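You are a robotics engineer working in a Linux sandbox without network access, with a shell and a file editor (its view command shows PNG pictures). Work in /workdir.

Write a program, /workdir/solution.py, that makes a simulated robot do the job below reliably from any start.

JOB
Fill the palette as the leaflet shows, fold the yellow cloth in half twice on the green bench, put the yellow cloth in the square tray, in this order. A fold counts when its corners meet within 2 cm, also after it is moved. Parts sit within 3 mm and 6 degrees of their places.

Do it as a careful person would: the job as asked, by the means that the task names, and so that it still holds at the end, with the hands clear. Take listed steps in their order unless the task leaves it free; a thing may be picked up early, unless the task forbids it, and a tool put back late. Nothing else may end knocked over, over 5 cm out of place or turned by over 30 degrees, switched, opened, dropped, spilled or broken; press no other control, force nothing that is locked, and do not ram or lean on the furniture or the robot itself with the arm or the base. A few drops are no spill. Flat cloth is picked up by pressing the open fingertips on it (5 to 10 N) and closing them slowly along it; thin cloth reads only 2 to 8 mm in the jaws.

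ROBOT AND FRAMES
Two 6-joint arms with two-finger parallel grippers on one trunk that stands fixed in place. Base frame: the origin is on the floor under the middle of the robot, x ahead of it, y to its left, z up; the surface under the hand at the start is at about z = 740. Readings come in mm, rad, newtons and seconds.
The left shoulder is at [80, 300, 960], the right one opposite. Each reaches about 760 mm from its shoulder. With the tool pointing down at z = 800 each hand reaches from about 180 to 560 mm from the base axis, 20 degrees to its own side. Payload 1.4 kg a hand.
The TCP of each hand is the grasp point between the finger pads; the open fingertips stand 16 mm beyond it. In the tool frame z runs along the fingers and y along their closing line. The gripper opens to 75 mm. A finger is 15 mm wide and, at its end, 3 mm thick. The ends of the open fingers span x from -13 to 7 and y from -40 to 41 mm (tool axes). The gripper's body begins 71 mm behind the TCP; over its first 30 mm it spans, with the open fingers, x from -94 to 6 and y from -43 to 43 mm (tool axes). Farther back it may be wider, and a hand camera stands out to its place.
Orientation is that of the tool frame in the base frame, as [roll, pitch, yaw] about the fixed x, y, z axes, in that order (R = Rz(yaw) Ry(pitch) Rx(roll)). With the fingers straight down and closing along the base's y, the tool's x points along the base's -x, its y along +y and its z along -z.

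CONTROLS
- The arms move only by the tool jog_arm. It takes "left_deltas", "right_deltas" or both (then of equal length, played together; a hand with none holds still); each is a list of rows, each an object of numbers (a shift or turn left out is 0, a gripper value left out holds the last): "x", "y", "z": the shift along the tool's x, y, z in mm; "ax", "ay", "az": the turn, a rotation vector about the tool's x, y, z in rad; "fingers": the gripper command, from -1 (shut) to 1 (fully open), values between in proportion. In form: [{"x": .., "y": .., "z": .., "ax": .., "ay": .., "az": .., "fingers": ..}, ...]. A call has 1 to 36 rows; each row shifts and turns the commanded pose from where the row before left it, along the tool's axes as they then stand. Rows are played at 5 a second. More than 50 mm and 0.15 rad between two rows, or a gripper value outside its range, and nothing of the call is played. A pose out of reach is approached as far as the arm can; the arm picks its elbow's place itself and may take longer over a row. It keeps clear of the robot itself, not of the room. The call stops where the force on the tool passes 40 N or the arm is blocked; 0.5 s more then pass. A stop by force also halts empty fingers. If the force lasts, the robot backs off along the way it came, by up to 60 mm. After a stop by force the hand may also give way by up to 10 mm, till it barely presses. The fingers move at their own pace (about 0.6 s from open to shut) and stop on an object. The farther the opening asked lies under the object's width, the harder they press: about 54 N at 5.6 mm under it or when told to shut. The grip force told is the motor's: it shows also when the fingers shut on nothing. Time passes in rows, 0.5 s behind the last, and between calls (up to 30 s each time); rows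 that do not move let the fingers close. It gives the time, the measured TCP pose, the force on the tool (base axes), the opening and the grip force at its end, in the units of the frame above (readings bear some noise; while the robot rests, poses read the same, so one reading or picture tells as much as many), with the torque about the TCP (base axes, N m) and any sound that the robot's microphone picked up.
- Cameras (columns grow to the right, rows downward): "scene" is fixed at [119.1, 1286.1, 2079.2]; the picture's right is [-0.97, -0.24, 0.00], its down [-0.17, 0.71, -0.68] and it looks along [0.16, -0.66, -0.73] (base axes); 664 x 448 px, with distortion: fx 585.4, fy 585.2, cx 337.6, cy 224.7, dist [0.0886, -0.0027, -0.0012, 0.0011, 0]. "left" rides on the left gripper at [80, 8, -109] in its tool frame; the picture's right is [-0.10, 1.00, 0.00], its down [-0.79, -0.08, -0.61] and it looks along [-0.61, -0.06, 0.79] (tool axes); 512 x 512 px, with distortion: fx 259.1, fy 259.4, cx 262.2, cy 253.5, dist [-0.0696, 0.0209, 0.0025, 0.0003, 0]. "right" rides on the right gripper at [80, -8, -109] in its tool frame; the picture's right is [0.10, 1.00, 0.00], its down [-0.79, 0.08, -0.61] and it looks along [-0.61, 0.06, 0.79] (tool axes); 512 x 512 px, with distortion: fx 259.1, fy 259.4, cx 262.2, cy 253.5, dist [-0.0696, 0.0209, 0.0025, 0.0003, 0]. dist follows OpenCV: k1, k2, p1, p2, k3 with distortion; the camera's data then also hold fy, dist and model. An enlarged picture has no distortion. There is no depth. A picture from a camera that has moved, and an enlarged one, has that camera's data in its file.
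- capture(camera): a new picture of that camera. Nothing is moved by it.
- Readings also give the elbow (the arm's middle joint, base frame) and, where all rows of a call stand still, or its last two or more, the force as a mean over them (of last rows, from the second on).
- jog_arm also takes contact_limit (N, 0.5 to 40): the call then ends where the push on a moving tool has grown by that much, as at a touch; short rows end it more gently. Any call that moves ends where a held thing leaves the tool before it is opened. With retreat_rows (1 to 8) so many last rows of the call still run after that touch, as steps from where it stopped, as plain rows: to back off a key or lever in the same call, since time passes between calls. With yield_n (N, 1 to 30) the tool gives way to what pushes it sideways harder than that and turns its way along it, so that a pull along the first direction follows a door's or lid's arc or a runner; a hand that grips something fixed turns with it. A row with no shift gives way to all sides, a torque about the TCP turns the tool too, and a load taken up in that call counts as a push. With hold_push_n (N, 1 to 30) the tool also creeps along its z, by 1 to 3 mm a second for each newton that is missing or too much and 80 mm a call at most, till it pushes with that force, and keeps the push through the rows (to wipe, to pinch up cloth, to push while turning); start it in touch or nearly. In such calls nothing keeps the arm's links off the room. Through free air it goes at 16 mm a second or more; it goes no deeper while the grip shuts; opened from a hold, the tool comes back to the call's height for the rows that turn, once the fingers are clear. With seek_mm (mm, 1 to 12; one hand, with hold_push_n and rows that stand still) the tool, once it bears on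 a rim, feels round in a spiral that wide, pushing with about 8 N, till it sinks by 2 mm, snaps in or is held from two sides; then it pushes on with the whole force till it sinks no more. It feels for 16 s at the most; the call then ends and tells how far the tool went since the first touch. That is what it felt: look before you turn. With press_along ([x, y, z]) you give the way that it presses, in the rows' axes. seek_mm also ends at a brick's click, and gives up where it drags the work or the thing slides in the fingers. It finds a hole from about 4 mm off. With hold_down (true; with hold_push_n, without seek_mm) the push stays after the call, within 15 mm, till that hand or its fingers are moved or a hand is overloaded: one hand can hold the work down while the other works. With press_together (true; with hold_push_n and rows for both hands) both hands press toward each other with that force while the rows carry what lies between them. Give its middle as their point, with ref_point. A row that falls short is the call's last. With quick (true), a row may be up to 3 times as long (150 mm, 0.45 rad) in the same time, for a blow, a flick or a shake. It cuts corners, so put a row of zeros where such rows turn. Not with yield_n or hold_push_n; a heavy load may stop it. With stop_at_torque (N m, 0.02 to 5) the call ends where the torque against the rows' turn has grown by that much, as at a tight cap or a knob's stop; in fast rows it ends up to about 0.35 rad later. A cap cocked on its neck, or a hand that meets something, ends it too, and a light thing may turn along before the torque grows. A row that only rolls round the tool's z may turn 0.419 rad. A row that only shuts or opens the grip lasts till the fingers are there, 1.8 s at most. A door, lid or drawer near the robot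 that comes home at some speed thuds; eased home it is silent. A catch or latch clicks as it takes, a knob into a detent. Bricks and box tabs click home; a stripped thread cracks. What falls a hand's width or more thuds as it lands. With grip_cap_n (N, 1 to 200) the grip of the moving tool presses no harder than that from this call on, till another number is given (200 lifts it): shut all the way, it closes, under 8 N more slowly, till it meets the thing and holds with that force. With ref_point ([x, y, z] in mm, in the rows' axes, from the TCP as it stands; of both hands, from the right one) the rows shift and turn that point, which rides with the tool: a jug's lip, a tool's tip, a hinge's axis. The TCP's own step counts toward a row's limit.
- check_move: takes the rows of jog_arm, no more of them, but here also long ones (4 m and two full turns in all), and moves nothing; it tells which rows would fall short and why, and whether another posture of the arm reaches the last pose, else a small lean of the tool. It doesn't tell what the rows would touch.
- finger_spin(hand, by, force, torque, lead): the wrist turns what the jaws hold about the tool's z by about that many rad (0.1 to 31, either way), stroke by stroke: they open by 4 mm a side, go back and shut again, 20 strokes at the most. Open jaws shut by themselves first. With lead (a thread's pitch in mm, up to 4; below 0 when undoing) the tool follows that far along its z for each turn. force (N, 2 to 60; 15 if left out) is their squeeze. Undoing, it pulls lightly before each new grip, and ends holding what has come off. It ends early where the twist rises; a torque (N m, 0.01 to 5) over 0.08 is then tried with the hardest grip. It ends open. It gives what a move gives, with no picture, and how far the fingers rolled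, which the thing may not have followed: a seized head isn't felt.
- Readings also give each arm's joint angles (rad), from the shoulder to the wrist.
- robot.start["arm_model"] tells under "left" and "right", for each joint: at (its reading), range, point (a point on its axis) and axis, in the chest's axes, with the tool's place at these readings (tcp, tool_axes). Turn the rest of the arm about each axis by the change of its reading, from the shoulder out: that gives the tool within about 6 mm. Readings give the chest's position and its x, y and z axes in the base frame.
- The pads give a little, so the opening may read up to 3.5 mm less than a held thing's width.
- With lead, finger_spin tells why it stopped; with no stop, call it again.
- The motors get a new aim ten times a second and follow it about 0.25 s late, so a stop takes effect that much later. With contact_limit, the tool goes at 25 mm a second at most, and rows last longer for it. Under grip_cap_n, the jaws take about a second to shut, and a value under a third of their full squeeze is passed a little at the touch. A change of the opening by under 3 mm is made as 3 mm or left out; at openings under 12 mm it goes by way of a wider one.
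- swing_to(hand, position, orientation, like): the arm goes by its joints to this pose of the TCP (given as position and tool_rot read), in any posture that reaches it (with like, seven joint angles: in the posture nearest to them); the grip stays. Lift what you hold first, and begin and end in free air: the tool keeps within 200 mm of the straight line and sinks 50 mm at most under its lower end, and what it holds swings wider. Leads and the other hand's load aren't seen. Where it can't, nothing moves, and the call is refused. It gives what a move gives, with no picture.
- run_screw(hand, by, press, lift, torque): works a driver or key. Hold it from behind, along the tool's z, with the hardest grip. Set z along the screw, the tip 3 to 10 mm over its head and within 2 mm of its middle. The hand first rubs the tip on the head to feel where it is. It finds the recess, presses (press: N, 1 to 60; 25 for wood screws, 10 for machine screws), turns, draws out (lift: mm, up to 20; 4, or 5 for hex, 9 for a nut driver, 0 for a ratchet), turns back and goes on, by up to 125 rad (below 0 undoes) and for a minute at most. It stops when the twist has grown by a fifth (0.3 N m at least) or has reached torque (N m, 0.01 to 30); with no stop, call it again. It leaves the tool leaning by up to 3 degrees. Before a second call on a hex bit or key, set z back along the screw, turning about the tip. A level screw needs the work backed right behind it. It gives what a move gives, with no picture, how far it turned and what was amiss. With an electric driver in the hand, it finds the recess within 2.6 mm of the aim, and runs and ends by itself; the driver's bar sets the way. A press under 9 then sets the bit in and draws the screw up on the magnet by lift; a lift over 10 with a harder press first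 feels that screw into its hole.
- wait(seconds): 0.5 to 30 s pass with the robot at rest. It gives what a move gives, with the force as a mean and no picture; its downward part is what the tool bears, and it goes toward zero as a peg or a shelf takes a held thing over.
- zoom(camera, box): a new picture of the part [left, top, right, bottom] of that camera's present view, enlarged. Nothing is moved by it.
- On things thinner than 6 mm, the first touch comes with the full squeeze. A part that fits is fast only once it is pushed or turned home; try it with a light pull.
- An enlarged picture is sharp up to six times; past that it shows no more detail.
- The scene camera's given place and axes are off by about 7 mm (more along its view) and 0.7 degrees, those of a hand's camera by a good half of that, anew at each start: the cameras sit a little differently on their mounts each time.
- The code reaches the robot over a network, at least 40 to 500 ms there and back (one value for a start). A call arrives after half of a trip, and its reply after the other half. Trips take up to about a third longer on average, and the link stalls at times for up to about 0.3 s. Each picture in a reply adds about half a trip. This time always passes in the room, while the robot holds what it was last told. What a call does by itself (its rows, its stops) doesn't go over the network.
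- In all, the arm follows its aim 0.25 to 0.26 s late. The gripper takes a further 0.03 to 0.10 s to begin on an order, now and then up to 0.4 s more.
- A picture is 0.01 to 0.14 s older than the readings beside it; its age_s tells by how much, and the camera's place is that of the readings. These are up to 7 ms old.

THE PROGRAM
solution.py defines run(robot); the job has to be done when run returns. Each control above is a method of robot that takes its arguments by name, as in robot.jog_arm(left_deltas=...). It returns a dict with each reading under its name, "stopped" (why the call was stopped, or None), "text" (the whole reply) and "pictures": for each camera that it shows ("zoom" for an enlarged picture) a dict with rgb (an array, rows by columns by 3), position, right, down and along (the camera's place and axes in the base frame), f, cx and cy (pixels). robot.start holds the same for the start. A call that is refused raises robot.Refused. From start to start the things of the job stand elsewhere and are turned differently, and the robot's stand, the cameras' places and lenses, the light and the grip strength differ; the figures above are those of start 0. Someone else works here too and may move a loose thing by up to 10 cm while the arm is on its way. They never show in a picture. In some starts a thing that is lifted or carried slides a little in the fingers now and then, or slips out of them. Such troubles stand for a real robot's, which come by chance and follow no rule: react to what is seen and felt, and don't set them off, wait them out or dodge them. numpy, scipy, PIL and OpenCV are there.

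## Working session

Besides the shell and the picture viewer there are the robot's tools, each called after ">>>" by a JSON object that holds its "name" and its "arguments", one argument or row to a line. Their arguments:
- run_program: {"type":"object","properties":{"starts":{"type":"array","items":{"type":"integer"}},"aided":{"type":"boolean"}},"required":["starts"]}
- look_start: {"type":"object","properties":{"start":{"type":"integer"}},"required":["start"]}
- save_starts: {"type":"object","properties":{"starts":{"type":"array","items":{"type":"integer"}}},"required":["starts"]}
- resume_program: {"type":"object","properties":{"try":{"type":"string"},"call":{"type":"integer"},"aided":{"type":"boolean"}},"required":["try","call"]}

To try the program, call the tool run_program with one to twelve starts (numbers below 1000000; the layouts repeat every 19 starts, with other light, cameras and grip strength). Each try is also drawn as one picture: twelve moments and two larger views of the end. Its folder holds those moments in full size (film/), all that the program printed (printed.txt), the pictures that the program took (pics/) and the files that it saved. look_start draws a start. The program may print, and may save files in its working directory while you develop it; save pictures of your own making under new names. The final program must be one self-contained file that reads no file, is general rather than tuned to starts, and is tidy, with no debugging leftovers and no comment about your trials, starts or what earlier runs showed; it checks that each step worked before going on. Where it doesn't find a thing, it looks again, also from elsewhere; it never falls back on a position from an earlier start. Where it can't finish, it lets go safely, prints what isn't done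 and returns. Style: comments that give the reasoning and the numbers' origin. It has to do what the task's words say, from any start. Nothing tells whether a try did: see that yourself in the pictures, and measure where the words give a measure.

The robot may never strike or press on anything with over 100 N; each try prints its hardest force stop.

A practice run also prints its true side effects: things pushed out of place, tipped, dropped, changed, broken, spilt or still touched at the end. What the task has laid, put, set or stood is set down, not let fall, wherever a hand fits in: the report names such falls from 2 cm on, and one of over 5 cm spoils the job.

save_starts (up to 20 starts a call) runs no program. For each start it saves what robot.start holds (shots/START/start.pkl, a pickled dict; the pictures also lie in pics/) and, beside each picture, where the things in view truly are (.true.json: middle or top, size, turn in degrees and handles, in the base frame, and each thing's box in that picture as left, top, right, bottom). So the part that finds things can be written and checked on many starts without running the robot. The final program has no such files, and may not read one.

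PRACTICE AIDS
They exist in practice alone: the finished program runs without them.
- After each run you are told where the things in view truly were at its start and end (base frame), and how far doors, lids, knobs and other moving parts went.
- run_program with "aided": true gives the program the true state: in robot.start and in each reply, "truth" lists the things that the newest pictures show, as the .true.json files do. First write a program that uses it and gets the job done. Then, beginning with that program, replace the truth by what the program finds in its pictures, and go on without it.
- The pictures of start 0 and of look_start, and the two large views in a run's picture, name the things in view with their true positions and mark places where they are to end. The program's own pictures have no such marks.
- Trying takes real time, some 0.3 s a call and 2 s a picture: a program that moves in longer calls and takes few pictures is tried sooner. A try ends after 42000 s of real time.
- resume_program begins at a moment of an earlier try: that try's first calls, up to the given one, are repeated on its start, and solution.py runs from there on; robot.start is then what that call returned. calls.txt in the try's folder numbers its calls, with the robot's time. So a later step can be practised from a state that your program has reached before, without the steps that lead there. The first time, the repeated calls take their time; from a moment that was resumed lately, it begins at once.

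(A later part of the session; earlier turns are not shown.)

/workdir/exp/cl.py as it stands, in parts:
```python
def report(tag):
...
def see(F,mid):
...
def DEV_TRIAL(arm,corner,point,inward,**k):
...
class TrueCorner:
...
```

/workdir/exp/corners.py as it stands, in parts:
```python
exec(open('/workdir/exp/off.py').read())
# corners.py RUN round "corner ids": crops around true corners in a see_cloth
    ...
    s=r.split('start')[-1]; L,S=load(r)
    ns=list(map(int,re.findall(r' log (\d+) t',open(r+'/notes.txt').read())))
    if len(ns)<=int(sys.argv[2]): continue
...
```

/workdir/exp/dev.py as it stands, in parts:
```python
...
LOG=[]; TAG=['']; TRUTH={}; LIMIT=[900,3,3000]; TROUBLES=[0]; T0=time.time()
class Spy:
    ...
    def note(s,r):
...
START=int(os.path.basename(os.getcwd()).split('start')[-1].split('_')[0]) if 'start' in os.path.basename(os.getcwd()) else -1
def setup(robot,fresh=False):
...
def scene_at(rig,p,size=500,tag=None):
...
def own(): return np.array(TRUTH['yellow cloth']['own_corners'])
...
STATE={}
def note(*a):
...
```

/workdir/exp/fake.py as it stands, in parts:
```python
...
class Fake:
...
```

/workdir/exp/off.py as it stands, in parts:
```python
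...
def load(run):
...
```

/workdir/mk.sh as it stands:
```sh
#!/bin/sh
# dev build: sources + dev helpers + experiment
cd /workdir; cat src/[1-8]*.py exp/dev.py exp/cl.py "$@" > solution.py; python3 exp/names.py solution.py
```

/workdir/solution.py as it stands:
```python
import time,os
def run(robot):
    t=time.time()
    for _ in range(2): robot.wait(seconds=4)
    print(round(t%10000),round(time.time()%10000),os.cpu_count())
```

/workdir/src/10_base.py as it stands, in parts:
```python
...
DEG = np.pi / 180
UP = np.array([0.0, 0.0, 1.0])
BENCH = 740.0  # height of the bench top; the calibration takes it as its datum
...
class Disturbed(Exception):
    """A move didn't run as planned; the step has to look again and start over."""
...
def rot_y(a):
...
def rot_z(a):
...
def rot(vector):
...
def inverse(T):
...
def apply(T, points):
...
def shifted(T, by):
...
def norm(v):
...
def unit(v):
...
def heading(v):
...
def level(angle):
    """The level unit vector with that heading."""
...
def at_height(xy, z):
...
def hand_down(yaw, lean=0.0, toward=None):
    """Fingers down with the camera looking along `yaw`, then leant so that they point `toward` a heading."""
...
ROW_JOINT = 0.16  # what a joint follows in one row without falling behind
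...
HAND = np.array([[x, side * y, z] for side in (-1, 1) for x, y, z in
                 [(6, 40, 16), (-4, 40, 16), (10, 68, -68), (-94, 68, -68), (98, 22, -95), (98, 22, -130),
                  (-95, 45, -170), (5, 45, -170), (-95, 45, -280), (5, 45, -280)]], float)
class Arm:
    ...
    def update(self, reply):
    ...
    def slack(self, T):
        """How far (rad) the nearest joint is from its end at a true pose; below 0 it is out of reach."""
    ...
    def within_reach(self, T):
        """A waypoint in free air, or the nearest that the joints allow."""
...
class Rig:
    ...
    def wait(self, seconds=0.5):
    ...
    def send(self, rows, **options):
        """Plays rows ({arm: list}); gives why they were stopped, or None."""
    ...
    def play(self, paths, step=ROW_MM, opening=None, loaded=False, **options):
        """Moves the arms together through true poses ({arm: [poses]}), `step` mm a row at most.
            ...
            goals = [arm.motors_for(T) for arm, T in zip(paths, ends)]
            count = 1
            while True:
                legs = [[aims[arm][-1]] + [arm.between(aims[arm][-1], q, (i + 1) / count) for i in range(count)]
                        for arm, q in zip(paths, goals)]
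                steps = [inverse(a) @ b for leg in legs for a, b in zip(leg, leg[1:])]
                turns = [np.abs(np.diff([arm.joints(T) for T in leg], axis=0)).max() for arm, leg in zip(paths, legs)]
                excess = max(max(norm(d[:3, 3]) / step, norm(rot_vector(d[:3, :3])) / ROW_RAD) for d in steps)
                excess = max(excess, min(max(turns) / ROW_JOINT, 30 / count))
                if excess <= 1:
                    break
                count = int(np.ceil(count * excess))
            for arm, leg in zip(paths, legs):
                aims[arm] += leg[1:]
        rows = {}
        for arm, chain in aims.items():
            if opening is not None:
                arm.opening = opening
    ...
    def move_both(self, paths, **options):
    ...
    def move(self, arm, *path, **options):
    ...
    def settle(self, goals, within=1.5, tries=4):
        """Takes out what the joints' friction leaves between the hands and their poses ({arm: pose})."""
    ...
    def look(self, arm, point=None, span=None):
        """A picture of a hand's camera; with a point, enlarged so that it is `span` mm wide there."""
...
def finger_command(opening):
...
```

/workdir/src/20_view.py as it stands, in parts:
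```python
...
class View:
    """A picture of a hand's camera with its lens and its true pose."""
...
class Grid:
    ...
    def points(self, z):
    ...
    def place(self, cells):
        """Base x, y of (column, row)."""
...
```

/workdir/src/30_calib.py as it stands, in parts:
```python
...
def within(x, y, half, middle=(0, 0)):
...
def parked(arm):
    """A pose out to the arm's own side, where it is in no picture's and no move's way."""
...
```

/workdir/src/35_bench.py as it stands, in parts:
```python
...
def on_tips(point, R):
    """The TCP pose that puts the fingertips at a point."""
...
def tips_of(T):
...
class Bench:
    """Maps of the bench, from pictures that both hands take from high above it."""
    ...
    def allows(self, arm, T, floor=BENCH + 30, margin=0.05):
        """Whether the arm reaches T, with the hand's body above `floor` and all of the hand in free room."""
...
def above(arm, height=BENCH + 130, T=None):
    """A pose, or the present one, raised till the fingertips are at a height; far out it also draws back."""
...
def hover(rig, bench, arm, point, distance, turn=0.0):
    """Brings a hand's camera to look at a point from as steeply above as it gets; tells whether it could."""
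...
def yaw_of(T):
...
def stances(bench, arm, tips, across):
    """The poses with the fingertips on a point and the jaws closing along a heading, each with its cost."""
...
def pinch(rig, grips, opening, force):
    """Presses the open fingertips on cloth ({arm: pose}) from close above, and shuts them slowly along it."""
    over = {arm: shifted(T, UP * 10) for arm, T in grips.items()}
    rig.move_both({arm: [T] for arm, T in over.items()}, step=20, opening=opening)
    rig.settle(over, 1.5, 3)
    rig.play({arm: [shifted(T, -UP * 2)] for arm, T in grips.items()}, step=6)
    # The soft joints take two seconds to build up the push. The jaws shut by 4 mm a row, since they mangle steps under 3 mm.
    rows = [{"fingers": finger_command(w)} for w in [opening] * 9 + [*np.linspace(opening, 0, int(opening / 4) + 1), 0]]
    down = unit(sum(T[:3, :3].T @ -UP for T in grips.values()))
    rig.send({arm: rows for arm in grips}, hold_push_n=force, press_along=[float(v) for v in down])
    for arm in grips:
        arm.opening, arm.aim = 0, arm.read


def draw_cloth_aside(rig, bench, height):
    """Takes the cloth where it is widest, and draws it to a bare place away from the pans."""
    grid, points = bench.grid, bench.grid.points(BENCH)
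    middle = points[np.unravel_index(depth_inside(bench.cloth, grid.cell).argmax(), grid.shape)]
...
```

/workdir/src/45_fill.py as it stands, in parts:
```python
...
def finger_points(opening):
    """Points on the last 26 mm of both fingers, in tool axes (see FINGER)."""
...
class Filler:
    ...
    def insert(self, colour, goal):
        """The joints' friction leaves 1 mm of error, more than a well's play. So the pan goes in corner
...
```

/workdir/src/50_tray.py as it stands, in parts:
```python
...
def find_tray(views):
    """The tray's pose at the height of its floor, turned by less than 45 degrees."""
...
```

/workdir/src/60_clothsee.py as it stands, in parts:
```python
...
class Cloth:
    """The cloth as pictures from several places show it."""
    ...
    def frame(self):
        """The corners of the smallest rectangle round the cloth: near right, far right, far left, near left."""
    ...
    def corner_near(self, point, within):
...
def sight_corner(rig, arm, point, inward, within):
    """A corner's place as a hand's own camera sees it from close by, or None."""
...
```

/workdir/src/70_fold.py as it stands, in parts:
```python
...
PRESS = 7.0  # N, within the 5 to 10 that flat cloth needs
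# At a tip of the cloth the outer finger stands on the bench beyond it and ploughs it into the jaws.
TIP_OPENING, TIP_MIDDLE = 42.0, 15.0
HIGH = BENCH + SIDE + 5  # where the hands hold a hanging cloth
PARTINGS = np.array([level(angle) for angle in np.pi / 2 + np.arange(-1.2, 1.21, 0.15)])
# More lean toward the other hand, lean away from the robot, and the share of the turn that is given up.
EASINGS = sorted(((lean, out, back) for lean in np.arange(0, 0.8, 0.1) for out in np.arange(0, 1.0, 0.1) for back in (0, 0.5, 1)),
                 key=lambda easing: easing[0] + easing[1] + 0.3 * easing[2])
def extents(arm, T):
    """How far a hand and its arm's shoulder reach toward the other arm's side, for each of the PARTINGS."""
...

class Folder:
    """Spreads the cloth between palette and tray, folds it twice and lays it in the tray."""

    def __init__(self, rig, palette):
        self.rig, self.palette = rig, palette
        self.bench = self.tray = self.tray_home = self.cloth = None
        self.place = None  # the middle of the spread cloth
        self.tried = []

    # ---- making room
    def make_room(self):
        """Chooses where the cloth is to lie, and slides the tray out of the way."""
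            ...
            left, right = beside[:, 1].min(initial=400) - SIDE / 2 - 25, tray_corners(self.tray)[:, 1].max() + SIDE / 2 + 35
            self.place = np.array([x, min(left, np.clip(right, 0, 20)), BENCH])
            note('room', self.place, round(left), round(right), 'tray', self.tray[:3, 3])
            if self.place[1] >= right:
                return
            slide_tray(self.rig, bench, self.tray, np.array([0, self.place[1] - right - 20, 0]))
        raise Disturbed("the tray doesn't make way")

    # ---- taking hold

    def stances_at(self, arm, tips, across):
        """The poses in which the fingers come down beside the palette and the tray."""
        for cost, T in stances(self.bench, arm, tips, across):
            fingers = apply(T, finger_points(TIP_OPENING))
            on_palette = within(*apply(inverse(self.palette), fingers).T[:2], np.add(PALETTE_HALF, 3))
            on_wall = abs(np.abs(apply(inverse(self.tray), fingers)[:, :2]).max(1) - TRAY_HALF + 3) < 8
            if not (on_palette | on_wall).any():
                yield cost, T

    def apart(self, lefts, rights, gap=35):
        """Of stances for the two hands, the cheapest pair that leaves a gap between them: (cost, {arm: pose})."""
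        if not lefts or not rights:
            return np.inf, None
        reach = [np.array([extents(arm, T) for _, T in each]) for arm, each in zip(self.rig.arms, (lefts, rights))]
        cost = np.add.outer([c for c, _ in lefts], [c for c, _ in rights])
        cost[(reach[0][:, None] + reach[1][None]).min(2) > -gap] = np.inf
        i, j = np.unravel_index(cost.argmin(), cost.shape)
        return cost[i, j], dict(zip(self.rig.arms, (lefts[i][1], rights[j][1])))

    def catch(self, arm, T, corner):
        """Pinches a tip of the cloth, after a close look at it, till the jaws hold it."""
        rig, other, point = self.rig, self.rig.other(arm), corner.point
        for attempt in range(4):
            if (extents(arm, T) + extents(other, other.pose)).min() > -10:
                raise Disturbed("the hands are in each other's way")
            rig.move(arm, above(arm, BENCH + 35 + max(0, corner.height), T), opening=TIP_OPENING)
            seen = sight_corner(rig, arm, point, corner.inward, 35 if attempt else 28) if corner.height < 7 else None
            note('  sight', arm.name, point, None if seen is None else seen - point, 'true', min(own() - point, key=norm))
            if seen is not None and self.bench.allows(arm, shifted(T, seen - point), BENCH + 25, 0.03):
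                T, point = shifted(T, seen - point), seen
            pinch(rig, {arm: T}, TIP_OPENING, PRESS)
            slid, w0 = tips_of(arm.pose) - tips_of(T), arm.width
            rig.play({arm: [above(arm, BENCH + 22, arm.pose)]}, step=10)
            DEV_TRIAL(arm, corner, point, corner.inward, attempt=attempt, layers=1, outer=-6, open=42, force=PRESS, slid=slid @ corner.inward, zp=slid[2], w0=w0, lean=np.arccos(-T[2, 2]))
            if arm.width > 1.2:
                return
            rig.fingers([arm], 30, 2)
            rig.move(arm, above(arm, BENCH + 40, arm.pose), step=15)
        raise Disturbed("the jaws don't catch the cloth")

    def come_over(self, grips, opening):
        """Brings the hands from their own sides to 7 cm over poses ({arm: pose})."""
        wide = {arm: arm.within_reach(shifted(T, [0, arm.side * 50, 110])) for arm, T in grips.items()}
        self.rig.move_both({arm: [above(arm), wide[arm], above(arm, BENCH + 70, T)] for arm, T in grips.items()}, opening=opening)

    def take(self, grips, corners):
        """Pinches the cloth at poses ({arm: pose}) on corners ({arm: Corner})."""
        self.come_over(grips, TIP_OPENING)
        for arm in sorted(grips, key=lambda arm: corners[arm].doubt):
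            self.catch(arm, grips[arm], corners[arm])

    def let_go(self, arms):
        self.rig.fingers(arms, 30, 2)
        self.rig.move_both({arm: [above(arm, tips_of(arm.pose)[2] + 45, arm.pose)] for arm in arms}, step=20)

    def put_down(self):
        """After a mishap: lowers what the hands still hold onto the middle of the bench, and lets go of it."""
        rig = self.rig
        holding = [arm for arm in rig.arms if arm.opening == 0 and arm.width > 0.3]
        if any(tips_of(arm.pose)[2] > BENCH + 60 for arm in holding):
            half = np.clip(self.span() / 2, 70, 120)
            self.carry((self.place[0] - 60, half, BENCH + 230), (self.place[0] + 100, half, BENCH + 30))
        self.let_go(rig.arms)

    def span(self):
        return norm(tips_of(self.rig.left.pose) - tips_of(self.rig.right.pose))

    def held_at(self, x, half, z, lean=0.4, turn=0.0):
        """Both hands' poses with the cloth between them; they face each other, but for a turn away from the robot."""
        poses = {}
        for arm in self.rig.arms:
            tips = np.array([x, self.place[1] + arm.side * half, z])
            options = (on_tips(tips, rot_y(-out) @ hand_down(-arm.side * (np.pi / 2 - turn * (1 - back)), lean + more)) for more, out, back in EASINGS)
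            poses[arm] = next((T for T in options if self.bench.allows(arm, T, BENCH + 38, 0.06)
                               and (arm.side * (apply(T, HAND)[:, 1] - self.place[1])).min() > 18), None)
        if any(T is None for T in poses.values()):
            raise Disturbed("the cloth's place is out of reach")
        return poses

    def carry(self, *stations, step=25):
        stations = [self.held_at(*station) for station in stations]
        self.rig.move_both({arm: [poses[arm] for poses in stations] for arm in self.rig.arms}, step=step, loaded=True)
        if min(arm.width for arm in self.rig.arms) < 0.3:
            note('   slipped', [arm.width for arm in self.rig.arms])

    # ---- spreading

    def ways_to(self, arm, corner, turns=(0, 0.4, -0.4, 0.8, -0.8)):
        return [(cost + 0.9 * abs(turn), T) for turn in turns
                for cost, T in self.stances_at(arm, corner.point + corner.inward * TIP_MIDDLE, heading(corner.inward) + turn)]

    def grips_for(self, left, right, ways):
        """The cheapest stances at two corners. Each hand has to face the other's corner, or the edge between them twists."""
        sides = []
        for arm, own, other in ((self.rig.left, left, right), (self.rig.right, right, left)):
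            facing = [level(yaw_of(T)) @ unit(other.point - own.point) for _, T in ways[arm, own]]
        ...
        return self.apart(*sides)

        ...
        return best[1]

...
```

>>> {"name": "run_program", "arguments": {
  "starts": [2],
  "aided": true
}}

```text
start 2: the program ran to its end; ended at 9 s after 2 calls; force stops 0; side effects: none; picture: runs/024_start2/film.png
truly, at the start (base frame, mm): china palette middle [308.0, 375.0, 748.0], turned -95.0 degrees; yellow paint pan middle [577.0, 383.0, 749.0], turned 132.0 degrees; orange paint pan middle [397.0, 215.0, 749.0], turned -163.0 degrees; red paint pan middle [500.0, 348.0, 758.0], turned 0.0 degrees; purple paint pan middle [479.0, 419.0, 758.0], turned -91.0 degrees; blue paint pan middle [472.0, 226.0, 749.0], turned -121.0 degrees; green paint pan middle [441.0, 356.0, 758.0], turned 65.0 degrees; brown paint pan middle [548.0, 498.0, 754.0], turned 169.0 degrees; black paint pan middle [314.0, 205.0, 749.0], turned 27.0 degrees; yellow cloth middle [431.0, 45.0, 760.0], its own corners [[369.0, 46.0, 741.0], [443.0, -25.0, 741.0], [477.0, -25.0, 741.0], [461.0, 190.0, 741.0]], 28% lying open; green bench top [600.0, 300.0, 740.0], turned -90.0 degrees; square tray top [325.0, -214.0, 745.0], turned -85.0 degrees; square tray middle [325.0, -214.0, 755.0], turned -85.0 degrees; pan board middle [465.0, 380.0, 744.0], turned -90.0 degrees
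truly, at the end (base frame, mm): china palette middle [308.0, 375.0, 748.0], turned -95.0 degrees; yellow paint pan middle [577.0, 383.0, 749.0], turned 132.0 degrees; orange paint pan middle [397.0, 215.0, 749.0], turned -163.0 degrees; red paint pan middle [500.0, 348.0, 758.0], turned 0.0 degrees; purple paint pan middle [479.0, 419.0, 758.0], turned -91.0 degrees; blue paint pan middle [472.0, 226.0, 749.0], turned -121.0 degrees; green paint pan middle [441.0, 356.0, 758.0], turned 65.0 degrees; brown paint pan middle [548.0, 498.0, 754.0], turned 169.0 degrees; black paint pan middle [314.0, 205.0, 749.0], turned 27.0 degrees; yellow cloth middle [431.0, 45.0, 760.0], its own corners [[369.0, 46.0, 741.0], [443.0, -25.0, 741.0], [477.0, -25.0, 741.0], [461.0, 190.0, 741.0]], 28% lying open; green bench top [600.0, 300.0, 740.0], turned -90.0 degrees; square tray top [325.0, -214.0, 745.0], turned -85.0 degrees; square tray middle [325.0, -214.0, 755.0], turned -85.0 degrees; pan board middle [465.0, 380.0, 744.0], turned -90.0 degrees
3241 3261 2
```

>>> {"name": "run_program", "arguments": {
  "starts": [7],
  "aided": true
}}

```text
start 7: the program ran to its end; ended at 10 s after 2 calls; force stops 0; side effects: none; picture: runs/025_start7/film.png
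truly, at the start (base frame, mm): china palette middle [255.0, 320.0, 748.0], turned -90.0 degrees; yellow paint pan middle [425.0, 325.0, 758.0], turned -51.0 degrees; orange paint pan middle [317.0, 171.0, 749.0], turned -30.0 degrees; red paint pan middle [441.0, 168.0, 749.0], turned -30.0 degrees; purple paint pan middle [347.0, 429.0, 758.0], turned 177.0 degrees; blue paint pan middle [531.0, 336.0, 749.0], turned 86.0 degrees; green paint pan middle [367.0, 355.0, 758.0], turned 16.0 degrees; brown paint pan middle [484.0, 436.0, 758.0], turned -150.0 degrees; black paint pan middle [384.0, 149.0, 749.0], turned -83.0 degrees; yellow cloth middle [395.0, 17.0, 760.0], its own corners [[338.0, 48.0, 741.0], [375.0, -58.0, 741.0], [427.0, -63.0, 742.0], [515.0, 122.0, 741.0]], 28% lying open; green bench top [550.0, 250.0, 740.0], turned -90.0 degrees; square tray top [301.0, -227.0, 745.0], turned -81.0 degrees; square tray middle [301.0, -227.0, 755.0], turned -81.0 degrees; pan board middle [413.0, 334.0, 744.0], turned -91.0 degrees
truly, at the end (base frame, mm): china palette middle [255.0, 320.0, 748.0], turned -90.0 degrees; yellow paint pan middle [425.0, 325.0, 758.0], turned -51.0 degrees; orange paint pan middle [317.0, 171.0, 749.0], turned -30.0 degrees; red paint pan middle [441.0, 168.0, 749.0], turned -30.0 degrees; purple paint pan middle [347.0, 429.0, 758.0], turned 177.0 degrees; blue paint pan middle [531.0, 336.0, 749.0], turned 86.0 degrees; green paint pan middle [367.0, 355.0, 758.0], turned 16.0 degrees; brown paint pan middle [484.0, 436.0, 758.0], turned -150.0 degrees; black paint pan middle [384.0, 149.0, 749.0], turned -83.0 degrees; yellow cloth middle [395.0, 17.0, 760.0], its own corners [[338.0, 48.0, 741.0], [375.0, -58.0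, 741.0], [427.0, -63.0, 742.0], [515.0, 122.0, 741.0]], 28% lying open; green bench top [550.0, 250.0, 740.0], turned -90.0 degrees; square tray top [301.0, -227.0, 745.0], turned -81.0 degrees; square tray middle [301.0, -227.0, 755.0], turned -81.0 degrees; pan board middle [413.0, 334.0, 744.0], turned -91.0 degrees
3327 3343 2
```

```bash
cd /workdir; cp src/70_fold.py exp/old_70_fold_023.txt
python3 - <<'EOF'
import re
p='/workdir/src/10_base.py'; s=open(p).read()
s=s.replace("""                excess = max(excess, min(max(turns) / ROW_JOINT, 30 / count))
""","""                excess = max(excess, min(max(turns) / ROW_JOINT, 30 / count)) / (3 if options.get("quick") else 1)
""")
open(p,'w').write(s)
p='/workdir/src/35_bench.py'; s=open(p).read()
old=s[s.index("    # The soft joints take two seconds"):s.index("    for arm in grips:\n        arm.opening, arm.aim = 0")]
new='''    # The soft joints take two seconds to build up the push. The jaws shut by 4 mm a row, since they mangle steps under 3 mm.
    down, building = unit(sum(T[:3, :3].T @ -UP for T in grips.values())), [opening] * 9
    for _ in range(3):
        rows = [{"fingers": finger_command(w)} for w in building + [*np.linspace(opening, 0, int(opening / 4) + 1), 0]]
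        stopped = rig.send({arm: rows for arm in grips}, hold_push_n=force, press_along=[float(v) for v in down])
        # The robot takes a ridge that shifts in the jaws for a thing that it has lost, and stops.
        if "left the tool" not in (stopped or ""):
            break
        opening = max(arm.width for arm in grips)
        building = [opening] * 2
'''
s=s.replace(old,new); open(p,'w').write(s)
p='/workdir/src/70_fold.py'; s=open(p).read()
head=s[:s.index("    # ---- taking hold")]
head=head.replace("""# At a tip of the cloth the outer finger stands on the bench beyond it and ploughs it into the jaws.
TIP_OPENING, TIP_MIDDLE = 42.0, 15.0
HIGH = BENCH + SIDE + 5  # where the hands hold a hanging cloth
""","""BEYOND = 6.0  # the outer finger stands on the bench this far beyond the cloth, and ploughs its rim into the jaws
HIGH = BENCH + SIDE + 5  # where the hands hold a hanging cloth
""")
head=head.replace('''class Folder:''','''class Hold:
    """A place on the cloth's rim, and the way in which the jaws are to close on it."""

    def __init__(self, corner, turn=0.0, aside=0.0, opening=36.0, tilt=0.0):
        """`turn` leads from the corner's diagonal to the edge that is held `aside` mm from the corner; 0 takes the tip itself."""
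        self.corner, self.opening, self.tilt, self.aside = corner, opening, tilt, aside
        self.inward = level(heading(corner.inward) - turn)
        self.rim = corner.point + level(heading(corner.inward) + turn) * aside
        self.slant = 0.7 * (turn == 0)
        self.depth = opening - BEYOND
        self.lean = 0.0


def pitched(T, way, angle):
    """A pose turned about its fingertips, so that the hand leans toward a level direction."""
    return on_tips(tips_of(T), rot(np.cross(UP, way) * angle) @ T[:3, :3])


class Folder:''')
head=head.replace("        self.tried = []\n","        self.holds = {}\n")
body='''    # ---- taking hold

    def stances_at(self, arm, tips, across):
        """The poses in which the fingers come down beside the palette and the tray."""
        for cost, T in stances(self.bench, arm, tips, across):
            fingers = apply(T, finger_points(42))
            on_palette = within(*apply(inverse(self.palette), fingers).T[:2], np.add(PALETTE_HALF, 3))
            on_wall = abs(np.abs(apply(inverse(self.tray), fingers)[:, :2]).max(1) - TRAY_HALF + 3) < 8
            if not (on_palette | on_wall).any():
                yield cost, T

    def ways_to(self, arm, hold):
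        turns = (0, 0.4, -0.4, 0.8, -0.8) if hold.slant else (0, 0.2, -0.2)
        return [(cost + 0.9 * abs(turn), T) for turn in turns
                for cost, T in self.stances_at(arm, hold.rim + hold.inward * (hold.opening / 2 - BEYOND), heading(hold.inward) + turn)]

    def grips_for(self, holds, gap=35):
        """The cheapest stances for two holds ({arm: Hold}) that leave a gap between the hands: (cost, {arm: pose})."""
        costs, poses = [], []
        for arm, hold in holds.items():
            # Each hand has to face the other's hold, or the edge between them twists.
            ways, line = self.ways_to(arm, hold), unit(holds[self.rig.other(arm)].rim - hold.rim)
            costs.append([cost + np.interp(level(yaw_of(T)) @ line, [-0.4, 0.3], [2, 0]) for cost, T in ways])
            poses.append([T for _, T in ways])
        if not all(poses):
            return np.inf, None
        reach = [np.array([extents(arm, T) for T in each]) for arm, each in zip(holds, poses)]
        cost = np.add.outer(*costs)
        cost[(reach[0][:, None] + reach[1][None]).min(2) > -gap] = np.inf
        best = np.unravel_index(cost.argmin(), cost.shape)
        return cost[best], {arm: each[index] for arm, each, index in zip(holds, poses, best)}

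    def catch(self, arm, T, hold):
        """Pinches the cloth's rim, after a close look at it, till the jaws hold it."""
        rig, other, corner = self.rig, self.rig.other(arm), hold.corner
        for attempt in range(4):
            if (extents(arm, T) + extents(other, other.pose)).min() > -10:
                raise Disturbed("the hands are in each other's way")
            rig.move(arm, above(arm, BENCH + 35 + max(0, corner.height), T), opening=hold.opening)
            seen = sight_corner(rig, arm, corner.point, corner.inward, 35 if attempt else 28) if corner.height < 7 else None
            note('  sight', arm.name, corner.point, None if seen is None else seen - corner.point, 'true', min(own() - corner.point, key=norm), 'log', len(LOG) - 1)
            if seen is not None and self.bench.allows(arm, shifted(T, seen - corner.point), BENCH + 25, 0.03):
                T, corner.point = shifted(T, seen - corner.point), seen
            pinch(rig, {arm: pitched(T, hold.inward, -hold.tilt)}, hold.opening, PRESS)
            slid, w0 = tips_of(arm.pose) - tips_of(T), arm.width
            rig.play({arm: [above(arm, BENCH + 22, arm.pose)]}, step=10)
            DEV_TRIAL(arm, corner, corner.point, hold.inward, attempt=attempt, layers=1, outer=hold.aside, open=hold.opening, force=hold.tilt * 100, slid=slid @ hold.inward, zp=slid[2], w0=w0, lean=np.arccos(-T[2, 2]))
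            if arm.width > 1.2:
                hold.lean = np.arcsin(T[:3, 2] @ level(yaw_of(T)))
                self.holds[arm] = hold
                return
            rig.fingers([arm], 30, 2)
            rig.move(arm, above(arm, BENCH + 40, arm.pose), step=15)
            T, hold.opening, hold.depth = shifted(T, hold.inward * 2), hold.opening + 4, hold.depth + 4
        raise Disturbed("the jaws don't catch the cloth")

    def come_over(self, grips, opening):
        """Brings the hands from their own sides to 7 cm over poses ({arm: pose})."""
        wide = {arm: arm.within_reach(shifted(T, [0, arm.side * 50, 110])) for arm, T in grips.items()}
        self.rig.move_both({arm: [above(arm), wide[arm], above(arm, BENCH + 70, T)] for arm, T in grips.items()}, opening=opening)

    def take(self, grips, holds):
        self.come_over(grips, 40)
        for arm in sorted(grips, key=lambda arm: -holds[arm].corner.doubt):
            self.catch(arm, grips[arm], holds[arm])

    def let_go(self, arms, opening=30):
        self.rig.fingers(arms, opening, 2)
        self.rig.move_both({arm: [above(arm, tips_of(arm.pose)[2] + 45, arm.pose)] for arm in arms}, step=20)

    def put_down(self):
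        """After a mishap: lowers what the hands still hold onto the middle of the bench, and lets go of it."""
        rig = self.rig
        holding = [arm for arm in rig.arms if arm.opening == 0 and arm.width > 0.3]
        if any(tips_of(arm.pose)[2] > BENCH + 60 for arm in holding):
            half = np.clip(self.span() / 2, 70, 120)
            self.carry(half, (self.place[0] - 60, 230, 1), (self.place[0] + 100, 30, 0.5))
        self.let_go(rig.arms)

    def span(self):
        return norm(tips_of(self.rig.left.pose) - tips_of(self.rig.right.pose))

    def holding(self, arm, tips, raised, way=1, along=0.0):
        """A hand's pose with the cloth between it and the other one; `raised` runs from 0, as it lies, to 1, as it hangs."""
        hold = self.holds[arm]
        for more, out, back in EASINGS:
            yaw = along - arm.side * (np.pi / 2 - hold.slant * (1 - raised) * way * (1 - back))
            T = on_tips(tips, rot_y(-out) @ hand_down(yaw, max(hold.lean, 0.1) + hold.slant * raised * 0.85 + more))
            if self.bench.allows(arm, T, BENCH + 38, 0.06) and (arm.side * (apply(T, HAND)[:, 1] - self.line)).min() > 14:
                return T
        raise Disturbed("the cloth's place is out of reach")

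    def carry(self, half, *stations, way=1, step=25, **options):
        """Both hands go through stations (x, height over the bench, raised), `half` to each side of the line."""
        self.rig.move_both({arm: [self.holding(arm, np.array([x, self.line + arm.side * half, BENCH + up]), raised, way) for x, up, raised in stations]
                            for arm in self.rig.arms}, step=step, loaded=True, **options)
        if min(arm.width for arm in self.rig.arms) < 0.3:
            note('   slipped', [arm.width for arm in self.rig.arms])

    def hang(self, x, half=None):
        """Lifts the cloth clear of the bench and draws it taut; gives half the distance between the hands."""
        rig, known = self.rig, half
        self.line = self.place[1] - sum(arm.side * hold.aside for arm, hold in self.holds.items()) / 2
        half, middle = known or np.clip(self.span() / 2 - 8, 70, 110), np.mean([tips_of(arm.pose) for arm in rig.arms], axis=0)
        rig.move_both({arm: [above(arm, BENCH + 70, arm.pose)] for arm in rig.arms}, step=25)
        self.carry(half, (np.clip(middle[0], 340, 480), 190, 1), (x, SIDE + 5, 1), step=35)
        # The joints give about 1.5 mm a newton, so hands that stay 5 mm behind pull with some 3 N.
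        while not known and half - self.span() / 2 < 5.5 and half < 150:
            half += 13
            self.carry(half, (x, SIDE + 5, 1))
        report('  hang'); note('  half', round(self.span() / 2))
        return known or self.span() / 2

    # ---- spreading

    def lay_out(self, half, way, how):
        def at(along):
            return self.place[0] + way * (along - SIDE / 2)

        self.carry(half, (at(-30), 310, 1), step=35)
        if how == 'plain':
            self.carry(half, (at(-10), 288, 1), (at(120), 165, 1), (at(225), 65, 0.5), (at(280), 20, 0), way=way, step=30)
        elif how == 'drag':
            self.carry(half, (at(-15), 275, 1), (at(115), 235, 1), (at(200), 140, 1), (at(260), 65, 0.5), (at(300), 20, 0), way=way, step=30)
        else:
            self.rig.wait(0.5)
            self.carry(half, (at(60), 275, 1), (at(190), 150, 1), (at(250), 65, 0.5), way=way, step=45, quick=True)
            self.carry(half, (at(290), 20, 0), way=way, step=30)
        report('  laid ' + how); note('   tips', [tips_of(arm.pose) for arm in self.rig.arms])

    # ---- folding

    def fold_once(self, holds):
        """Hangs the cloth from its near edge, lays the lower half away from the robot, and the upper half back onto it."""
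        rig, hem = self.rig, self.place[0] - SIDE / 2 + 12
        cost, grips = self.grips_for(holds)
        if cost == np.inf:
            raise Disturbed("the hands can't get at the cloth")
        self.take(grips, holds)
        half = self.hang(hem - 15, self.span() / 2 + 2)
        self.carry(half, (hem + 5, 262, 1), (hem + 130, 140, 1), (hem + 185, 90, 1), (hem + 150, 98, 1), (hem + 100, 75, 0.6), way=-1, step=24)
        report('  back')
        targets = DEV_HEM(self, hem)
        along = heading(targets[rig.left] - targets[rig.right]) - np.pi / 2
        ahead, left = level(along), level(along + np.pi / 2)
        places = {arm: targets[arm] + ahead * (hold.depth - 4) - left * arm.side * hold.aside + UP * 14 for arm, hold in holds.items()}
        excess = max(0, norm(places[rig.left] - places[rig.right]) / 2 - half)
        goals = {arm: self.holding(arm, place - left * arm.side * excess, 0, -1, along) for arm, place in places.items()}
        rig.move_both({arm: [shifted(T, ahead * 25 + UP * 28), T] for arm, T in goals.items()}, step=14)
        rig.settle(goals, 2, 2)
        report('  over'); note('   tips', [tips_of(arm.pose) for arm in goals], 'excess', round(excess, 1))
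        self.let_go(rig.arms)

    def fold_again(self, frame):
        """Takes the doubled cloth by its right end, and turns that over onto the left end."""
        rig, arm = self.rig, self.rig.left
        way = unit(frame[2] + frame[3] - frame[0] - frame[1])
        away = np.cross(way, UP)
        aside, opening = DEV_FOLD2()
        rig.move(rig.right, above(rig.right), parked(rig.right))
        for attempt in range(4):
            rim = DEV_RIM(self, arm, frame, way, away, aside)
            T = min((each for each in self.stances_at(arm, rim + way * (opening / 2 - BEYOND), heading(way)) if abs(yaw_of(each[1])) < 1), key=lambda each: each[0])[1]
            rig.move(arm, above(arm, BENCH + 70), above(arm, BENCH + 70, T), opening=opening)
            rig.look(arm); tilt = DEV_TILT(attempt); before = own()
            pinch(rig, {arm: pitched(T, way, -tilt)}, opening, PRESS + 2)
            slid, w0 = tips_of(arm.pose) - tips_of(T), arm.width; rig.look(arm, tips_of(arm.pose), 200)
            start = at_height(tips_of(arm.pose), BENCH)
            rig.move(arm, shifted(T, start - tips_of(T) + way * 20 + UP * 45), step=15)
            note('  END', aside, opening, tilt, 'slid', slid, 'w', w0, arm.width, (own() - before).astype(int).tolist(), 'log', len(LOG)); rig.look(arm)
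            if DEV_BOTH(before, rim):
                break
            rig.move(arm, shifted(T, start - tips_of(T) + UP * 10), step=15)
            self.let_go([arm])
        rim = start - way * (opening - BEYOND)
        for trial, (rise, pitch) in enumerate(DEV_ARCS()):
            def over(end, u):
                tips = start + (end - start) * (1 - np.cos(np.pi * u)) / 2 + UP * (14 + rise * norm(end - start) / 2 * np.sin(np.pi * u))
                return pitched(shifted(T, tips - tips_of(T)), way, pitch * np.clip(1.5 * u - 0.25, 0, 1))
            end = DEV_TARGET(frame) + away * aside - way * (opening - BEYOND - 3)
            rig.move(arm, *[over(end, u) for u in np.linspace(0.25, 0.75, 5)], step=24)
            report('  up'); note('   log', len(LOG)); rig.look(arm); scene_at(rig, tips_of(arm.pose) - UP * 40, 380)
            end = DEV_TARGET(frame) + away * aside - way * (opening - BEYOND - 3)
            goal = over(end, 1)
            rig.move(arm, over(end, 0.87), goal, step=14)
            rig.settle({arm: goal}, 2, 2)
            note('  ARC', rise, pitch, 'tips', tips_of(arm.pose)); report('  over'); rig.look(arm)
            if trial == 0:
                rig.move(arm, *[over(end, u) for u in (0.85, 0.7, 0.55, 0.4, 0.25)], step=30)
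        # The lower finger stays; the upper one gives way, and the hand slips out ahead.
        lift = goal[:3, 1] * np.sign(goal[:3, 1] @ -way) * 9
        rig.move(arm, shifted(goal, lift), opening=20)
        rig.move(arm, shifted(goal, lift + way * 30 + UP * 12), shifted(goal, way * 35 + UP * 70), step=14)
        report('  released')

    def trailing(self, tips, way, pitch):
        """The right hand's pose with its fingertips at a point, drawing the cloth along `way`."""
        arm = self.rig.right
        for lean in np.arange(0, 1.0, 0.05):
            T = pitched(on_tips(tips, hand_down(heading(way) + np.pi / 2, lean)), way, pitch)
            if arm.slack(T) > 0.06:
                return T
        raise Disturbed("a point is out of reach")

    def put_in_tray(self, frame):
        """Takes the folded cloth by its last fold, and draws it over the tray's wall."""
        rig, arm = self.rig, self.rig.right
        ahead = unit(frame[0] + frame[1] - frame[2] - frame[3])
        edge = (frame[0] + frame[1]) / 2
        for attempt in range(4):
            inside, opening, tilt = DEV_EDGE(attempt)
            T = self.trailing(edge - ahead * inside + UP * 3, ahead, tilt)
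            rig.move(arm, above(arm, BENCH + 70), above(arm, BENCH + 70, T), opening=opening); rig.look(arm)
            pinch(rig, {arm: T}, opening, PRESS)
            note('  EDGE', inside, opening, tilt, 'slid', tips_of(arm.pose) - tips_of(T), 'w', arm.width); report('  pinched'); rig.look(arm, tips_of(arm.pose), 200)
            if arm.width > 1.5:
                break
            self.let_go([arm])
        way, start, high = -self.tray[:3, 1], tips_of(arm.pose), DEV_HIGH()
        end = self.tray[:3, 3] + way * 76
        wall = at_height(self.tray[:3, 3] - way * (TRAY_HALF + 25), BENCH + high)
        rig.move(arm, self.trailing(at_height(start + ahead * 25, BENCH + 35), ahead, 0.3), self.trailing(wall, way, 0.4), step=20)
        report('  wall')
        rig.move(arm, self.trailing(at_height(end - way * (high - 20), BENCH + high), way, 0.4), self.trailing(end + UP * 18, way, 0.25), step=22)
        report('  laid'); note('   tips', tips_of(arm.pose), 'tray', self.tray[:3, 3]); rig.look(arm)
        self.let_go([arm], 22)
'''
open(p,'w').write(head+body)
EOF
cat > exp/e15.py <<'EOF'
ORDER=[0,2,3,7,9,10,13,14,16,17,19,21]; N=ORDER.index(START) if START in ORDER else 0
def DEV_HEM(F,hem):
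    out={}
    for arm in F.rig.arms:
        guess=np.array([hem,F.place[1]+arm.side*SIDE/2,BENCH]); true=min(own()[STATE['hem']],key=lambda p:norm(p-guess))
        seen=sight_corner(F.rig,arm,guess,unit([1,-arm.side,0]),55); F.rig.look(arm)
        note('  target',arm.name,None if seen is None else seen-guess,'true',true-guess,'log',len(LOG)-2); out[arm]=at_height(true,BENCH)
    return out
def DEV_FOLD2(): return [45,72][N%2],42
def ends():
    C=own(); I=np.argsort(C[:,1]); return I[:2],I[2:]
def DEV_RIM(F,arm,frame,way,away,aside):
    STATE.setdefault('ends',ends()); C=own()[STATE['ends'][0]]; p=at_height(C.mean(0),BENCH)+away*aside
    P=F.cloth.points; band=P[abs((P-p)@away)<8]; rim=p+way*(((band-p)@way).min()-1); note('  rim',rim,'corners',C.tolist())
    return rim
def DEV_TARGET(frame): return at_height(own()[STATE['ends'][1]].mean(0),BENCH)
def DEV_TILT(attempt): return [[0.02,0.06,0.04,0.1],[0.06,0.02,0.04,0.1]][(N//2)%2][attempt]
def DEV_BOTH(before,rim):
    I=STATE['ends'][0]; return norm((own()-before)[I]).min()>22
def DEV_ARCS(): return [(0.8,0.3),(0.5,0.6)][::1 if (N//4)%2 else -1]
def DEV_EDGE(attempt): return [(12,40,0.03),(18,52,0.0)][(N//3+attempt)%2]
def DEV_HIGH(): return [50,85][(N//2)%2]
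def corner_at(F,k):
    p=own()[k]; return F.cloth.corner_near(at_height(p,BENCH),14) or TrueCorner(p,F.cloth.middle)
def hem_good(I):
    C=own(); return norm(C[I[0]]-C[I[1]])>292 and min(abs(C[I,0][:,None]-np.delete(C,I,0)[:,0]).ravel())>255
def main(rig,pal):
    LIMIT[:]=[400,3,2400]; F=Folder(rig,pal); L,R=rig.arms
    TAG[0]='room'; F.make_room()
    TAG[0]='spread0'; see(F,F.bench.grid.points(BENCH)[F.bench.cloth].mean(0))
    l,r=corner_at(F,3),corner_at(F,2); small=[30,38][(N//2)%2]
    holds={L:Hold(l,np.pi/4,[18,32][N%2],34) if l.doubt<1.2 else Hold(l,opening=small,tilt=0.03),R:Hold(r,opening=small,tilt=0.04)}
    cost,g=F.grips_for(holds); note('PAIR',cost,[round(yaw_of(T)/DEG) for T in g.values()])
    F.take(g,holds); half=F.hang(F.place[0]-100)
    for how in [['plain','swing','drag'],['swing','drag','plain'],['drag','swing','plain']][N%3]:
        if 'laid' in STATE: F.hang(F.place[0]-100,half)
        STATE['laid']=how; F.lay_out(half,1,how)
        if hem_good([0,1]): break
    F.let_go(rig.arms)
    TAG[0]='spread1'; see(F,F.place); l,r=corner_at(F,0),corner_at(F,1); STATE['hem']=[2,3]
    aside=[40,25][(N//2)%2]
    if max(l.doubt,r.doubt)<2 and norm(l.point-r.point)>285:
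        line=heading(r.point-l.point); l.inward,r.inward=level(line+np.pi/4),level(line+3*np.pi/4)
        holds={L:Hold(l,-np.pi/4,aside,36),R:Hold(r,np.pi/4,aside,36)}
    else:
        holds={L:Hold(l,opening=32),R:Hold(r,opening=32)}; cost,g=F.grips_for(holds); note('PAIR2',cost)
        F.take(g,holds); half=F.hang(F.place[0]+100); F.lay_out(half,-1,'plain'); F.let_go(rig.arms); TAG[0]='spread2'; see(F,F.place)
        l,r=corner_at(F,0),corner_at(F,1); line=heading(r.point-l.point); l.inward,r.inward=level(line+np.pi/4),level(line+3*np.pi/4)
        if norm(l.point-r.point)<260: print('not flat'); return
        holds={L:Hold(l,-np.pi/4,40,40),R:Hold(r,np.pi/4,40,40)}
    TAG[0]='fold1'; F.fold_once(holds)
    c=see(F,F.place-[70,0,0]); D=report('FOLD1'); print('fold1',np.round(D[:2]))
    if D[1]>60: return
    TAG[0]='fold2'; F.fold_again(c.frame())
    c=see(F,F.place+[-70,70,0]); D=report('FOLD2'); print('fold2',np.round(D[-1]))
    if D[-1]>80: return
    TAG[0]='tray'; rig.move(L,above(L),parked(L)); F.put_in_tray(c.frame())
    rig.move(R,above(R)); hover(rig,F.bench,R,F.tray[:3,3],330); rig.look(R,F.tray[:3,3],300); print('tray',np.round(report('TRAY')[-1]))
EOF
./mk.sh exp/e15.py
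cat > exp/t3.py <<'EOF'
import sys,os,re; sys.path.insert(0,'/workdir/exp'); from fake import *
os.makedirs('/tmp/f',exist_ok=True)
for n in map(int,sys.argv[1:]):
    os.makedirs(f'/tmp/f/099_start{n}',exist_ok=True); os.chdir(f'/tmp/f/099_start{n}'); os.system('rm -f *')
    G={}; exec(compile(open('/workdir/solution.py').read(),'solution.py','exec'),G); globals().update({k:v for k,v in G.items() if k not in('G','n')})
    fk=Fake(n,G); rig,pal=setup(fk); fk.rig=rig; LIMIT[:]=[1e5,100,1e5]; Lf,R=rig.arms
    L=pickle.load(open(f'/workdir/runs/023_start{n}/log.pkl','rb'))
    def mk(l):
        a=getattr(rig,l['cam']); r,w=a.read,a.width; a.read=l['read']; a.width=l['width']; v=View(l['pic'],a); a.read,a.width=r,w; return v
    txt=open(f'/workdir/runs/023_start{n}/notes.txt').read(); ns=list(map(int,re.findall(r' log (\d+) t',txt))); TRUTH.update(L[ns[0]-1]['truth'])
    F=Folder(rig,pal); F.bench=Bench([mk(l) for l in L[ns[0]-10:ns[0]-4]],pal); F.tray=find_tray(F.bench.views)
    F.place=np.array([max(F.bench.near+35,280)+SIDE/2,float(re.findall(r'room \[ *\S+ +(\S+)',txt)[-1]),740.]); print(n,F.place,F.tray[:3,3],F.bench.near)
    F.cloth=Cloth([mk(l) for l in L[ns[0]-4:ns[0]]])
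    def attempt(name,f):
        t=fk.t
        try: f(); print('  ',name,'ok',round(fk.t-t),end='')
        except Exception as e:
            print('\n  ',name,repr(e),[(x.name,x.lineno) for x in traceback.extract_tb(e.__traceback__)][2:])
    def true(C): TRUTH['yellow cloth']=dict(TRUTH['yellow cloth'],own_corners=np.array(C).tolist())
    l,r=corner_at(F,3),corner_at(F,2); holds={Lf:Hold(l,np.pi/4,32,34) if l.doubt<1.2 else Hold(l),R:Hold(r,opening=30,tilt=0.04)}
    cost,g=F.grips_for(holds); print('  cost',round(cost,1),g and [round(yaw_of(T)/DEG) for T in g.values()],end='')
    attempt('take',lambda:F.take(g,holds)); attempt('hang',lambda:F.hang(330,120))
    for how in ('plain','drag','swing'): attempt(how,lambda:(F.hang(330,125),F.lay_out(125,1,how)))
    attempt('back',lambda:(F.hang(530,135),F.lay_out(135,-1,'plain'),F.let_go(rig.arms)))
    sq=lambda m,hx,hy,a=0:np.array([m+rot_z(a)@[x*hx,y*hy,0] for x,y in ((-1,-1),(1,-1),(1,1),(-1,1))])
    fk.poly=sq(F.place-[15,0,0],152,152,.05); true(fk.poly[[3,0,1,2]]); STATE['hem']=[0,1]
    def f1():
        see(F,F.place); l,r=corner_at(F,0),corner_at(F,1); F.fold_once({Lf:Hold(l,-np.pi/4,40,36),R:Hold(r,np.pi/4,40,36)})
    attempt('fold1',f1)
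    fk.poly=sq(F.place-[60,0,0],76,152); true(fk.poly[[3,0,0,3]]); fk.shut=4; attempt('fold2',lambda:F.fold_again(see(F,F.place-[70,0,0]).frame()))
    fk.poly=sq(F.place+[-60,76,0],76,76); fk.shut=7; attempt('tray',lambda:F.put_in_tray(see(F,F.place+[-70,70,0]).frame())); print()
EOF
python3 exp/t3.py 0 2 3 7 9 10 13 14 16 17
```

```text
names ok
0 [ 432.5 -111.5  740. ] [ 301. -441.  745.] 160.0
  cost 0.8 [-27, 37]   take ok 24
   hang Disturbed("the cloth's place is out of reach") [('hang', 1858), ('carry', 1847), ('holding', 1843)]

   plain Disturbed("the cloth's place is out of reach") [('hang', 1858), ('carry', 1847), ('holding', 1843)]

   drag Disturbed("the cloth's place is out of reach") [('hang', 1858), ('carry', 1847), ('holding', 1843)]

   swing Disturbed("the cloth's place is out of reach") [('hang', 1858), ('carry', 1847), ('holding', 1843)]

   back Disturbed("the cloth's place is out of reach") [('hang', 1858), ('carry', 1847), ('holding', 1843)]
   fold1 ok 49
   fold2 ValueError('min() iterable argument is empty') [('fold_again', 1915)]
   tray ok 29
2 [432.5   0.  740. ] [ 328. -312.  745.] 190.0
  cost 0.8 [-28, 17]   take ok 25   hang ok 6   plain ok 12   drag ok 13
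   swing AssertionError() [('lay_out', 1879), ('carry', 1847), ('move_both', 288), ('play', 278), ('send', 242), ('g', 1998), ('jog_arm', 23)]
   back ok 15   fold1 ok 50
   fold2 Disturbed('a pose is out of reach') [('fold_again', 1918), ('pinch', 895), ('move_both', 288), ('play', 255)]
   tray ok 35
3 [432.5   0.  740. ] [ 331. -309.  745.] 193.0
  cost 1.8 [-58, 9]   take ok 24   hang ok 6   plain ok 9   drag ok 12
   swing AssertionError() [('lay_out', 1879), ('carry', 1847), ('move_both', 288), ('play', 278), ('send', 242), ('g', 1998), ('jog_arm', 23)]
   back ok 16   fold1 ok 50
   fold2 Disturbed('a pose is out of reach') [('fold_again', 1918), ('pinch', 895), ('move_both', 288), ('play', 255)]
   tray ok 35
7 [432.5 -45.5 740. ] [ 307. -378.  745.] 163.0
  cost 1.5 [-74, -10]   take ok 24   hang ok 6   plain ok 11   drag ok 12
   swing AssertionError() [('lay_out', 1879), ('carry', 1847), ('move_both', 288), ('play', 278), ('send', 242), ('g', 1998), ('jog_arm', 23)]
   back ok 15   fold1 ok 51
   fold2 Disturbed('a pose is out of reach') [('fold_again', 1918), ('pinch', 895), ('move_both', 288), ('play', 255)]
   tray ok 35
9 [432.5   0.  740. ] [ 394. -324.  745.] 241.0
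  cost 2.3 [-73, 61]   take ok 24   hang ok 5   plain ok 9   drag ok 12
   swing AssertionError() [('lay_out', 1879), ('carry', 1847), ('move_both', 288), ('play', 278), ('send', 242), ('g', 1998), ('jog_arm', 23)]
   back ok 16   fold1 ok 51
   fold2 Disturbed('a pose is out of reach') [('fold_again', 1918), ('pinch', 895), ('move_both', 288), ('play', 255)]
   tray ok 36
10 [432.5 -48.5 740. ] [ 433. -369.  745.] 244.0
  cost 1.6 [-56, 29]   take ok 27
   hang Disturbed("the cloth's place is out of reach") [('hang', 1858), ('carry', 1847), ('holding', 1843)]

   plain Disturbed("the cloth's place is out of reach") [('hang', 1858), ('carry', 1847), ('holding', 1843)]

   drag Disturbed("the cloth's place is out of reach") [('hang', 1858), ('carry', 1847), ('holding', 1843)]

   swing Disturbed("the cloth's place is out of reach") [('hang', 1858), ('carry', 1847), ('holding', 1843)]
   back ok 15   fold1 ok 50
   fold2 Disturbed('a pose is out of reach') [('fold_again', 1918), ('pinch', 895), ('move_both', 288), ('play', 255)]
   tray ok 35
13 [432.5   0.  740. ] [ 286. -303.  745.] 160.0
  cost 1.0 [-63, 1]   take ok 24   hang ok 6   plain ok 11   drag ok 14
   swing AssertionError() [('lay_out', 1879), ('carry', 1847), ('move_both', 288), ('play', 278), ('send', 242), ('g', 1998), ('jog_arm', 23)]
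   back ok 16   fold1 ok 51
   fold2 Disturbed('a pose is out of reach') [('fold_again', 1918), ('pinch', 895), ('move_both', 288), ('play', 255)]
   tray ok 35
14 [432.5   0.  740. ] [ 352. -315.  745.] 193.0
  cost 1.5 [-26, 17]   take ok 24   hang ok 6   plain ok 9   drag ok 12
   swing AssertionError() [('lay_out', 1879), ('carry', 1847), ('move_both', 288), ('play', 278), ('send', 242), ('g', 1998), ('jog_arm', 23)]
   back ok 20   fold1 ok 51
   fold2 Disturbed('a pose is out of reach') [('fold_again', 1918), ('pinch', 895), ('move_both', 288), ('play', 255)]
   tray ok 35
16 [432.5 -27.5 740. ] [ 412. -348.  745.] 241.0
  cost 0.8 [-45, 5]   take ok 24   hang ok 6   plain ok 10   drag ok 13
   swing AssertionError() [('lay_out', 1879), ('carry', 1847), ('move_both', 288), ('play', 278), ('send', 242), ('g', 1998), ('jog_arm', 23)]
   back ok 18   fold1 ok 50
   fold2 Disturbed('a pose is out of reach') [('fold_again', 1918), ('pinch', 895), ('move_both', 288), ('play', 255)]
   tray ok 35
17 [432.5   0.7 740. ] [ 358. -315.  745.] 193.0
  cost 2.1 [-12, 49]   take ok 24   hang ok 6   plain ok 10   drag ok 12
   swing AssertionError() [('lay_out', 1879), ('carry', 1847), ('move_both', 288), ('play', 278), ('send', 242), ('g', 1998), ('jog_arm', 23)]
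   back ok 17   fold1 ok 51
   fold2 Disturbed('a pose is out of reach') [('fold_again', 1918), ('pinch', 895), ('move_both', 288), ('play', 255)]
   tray ok 36
```

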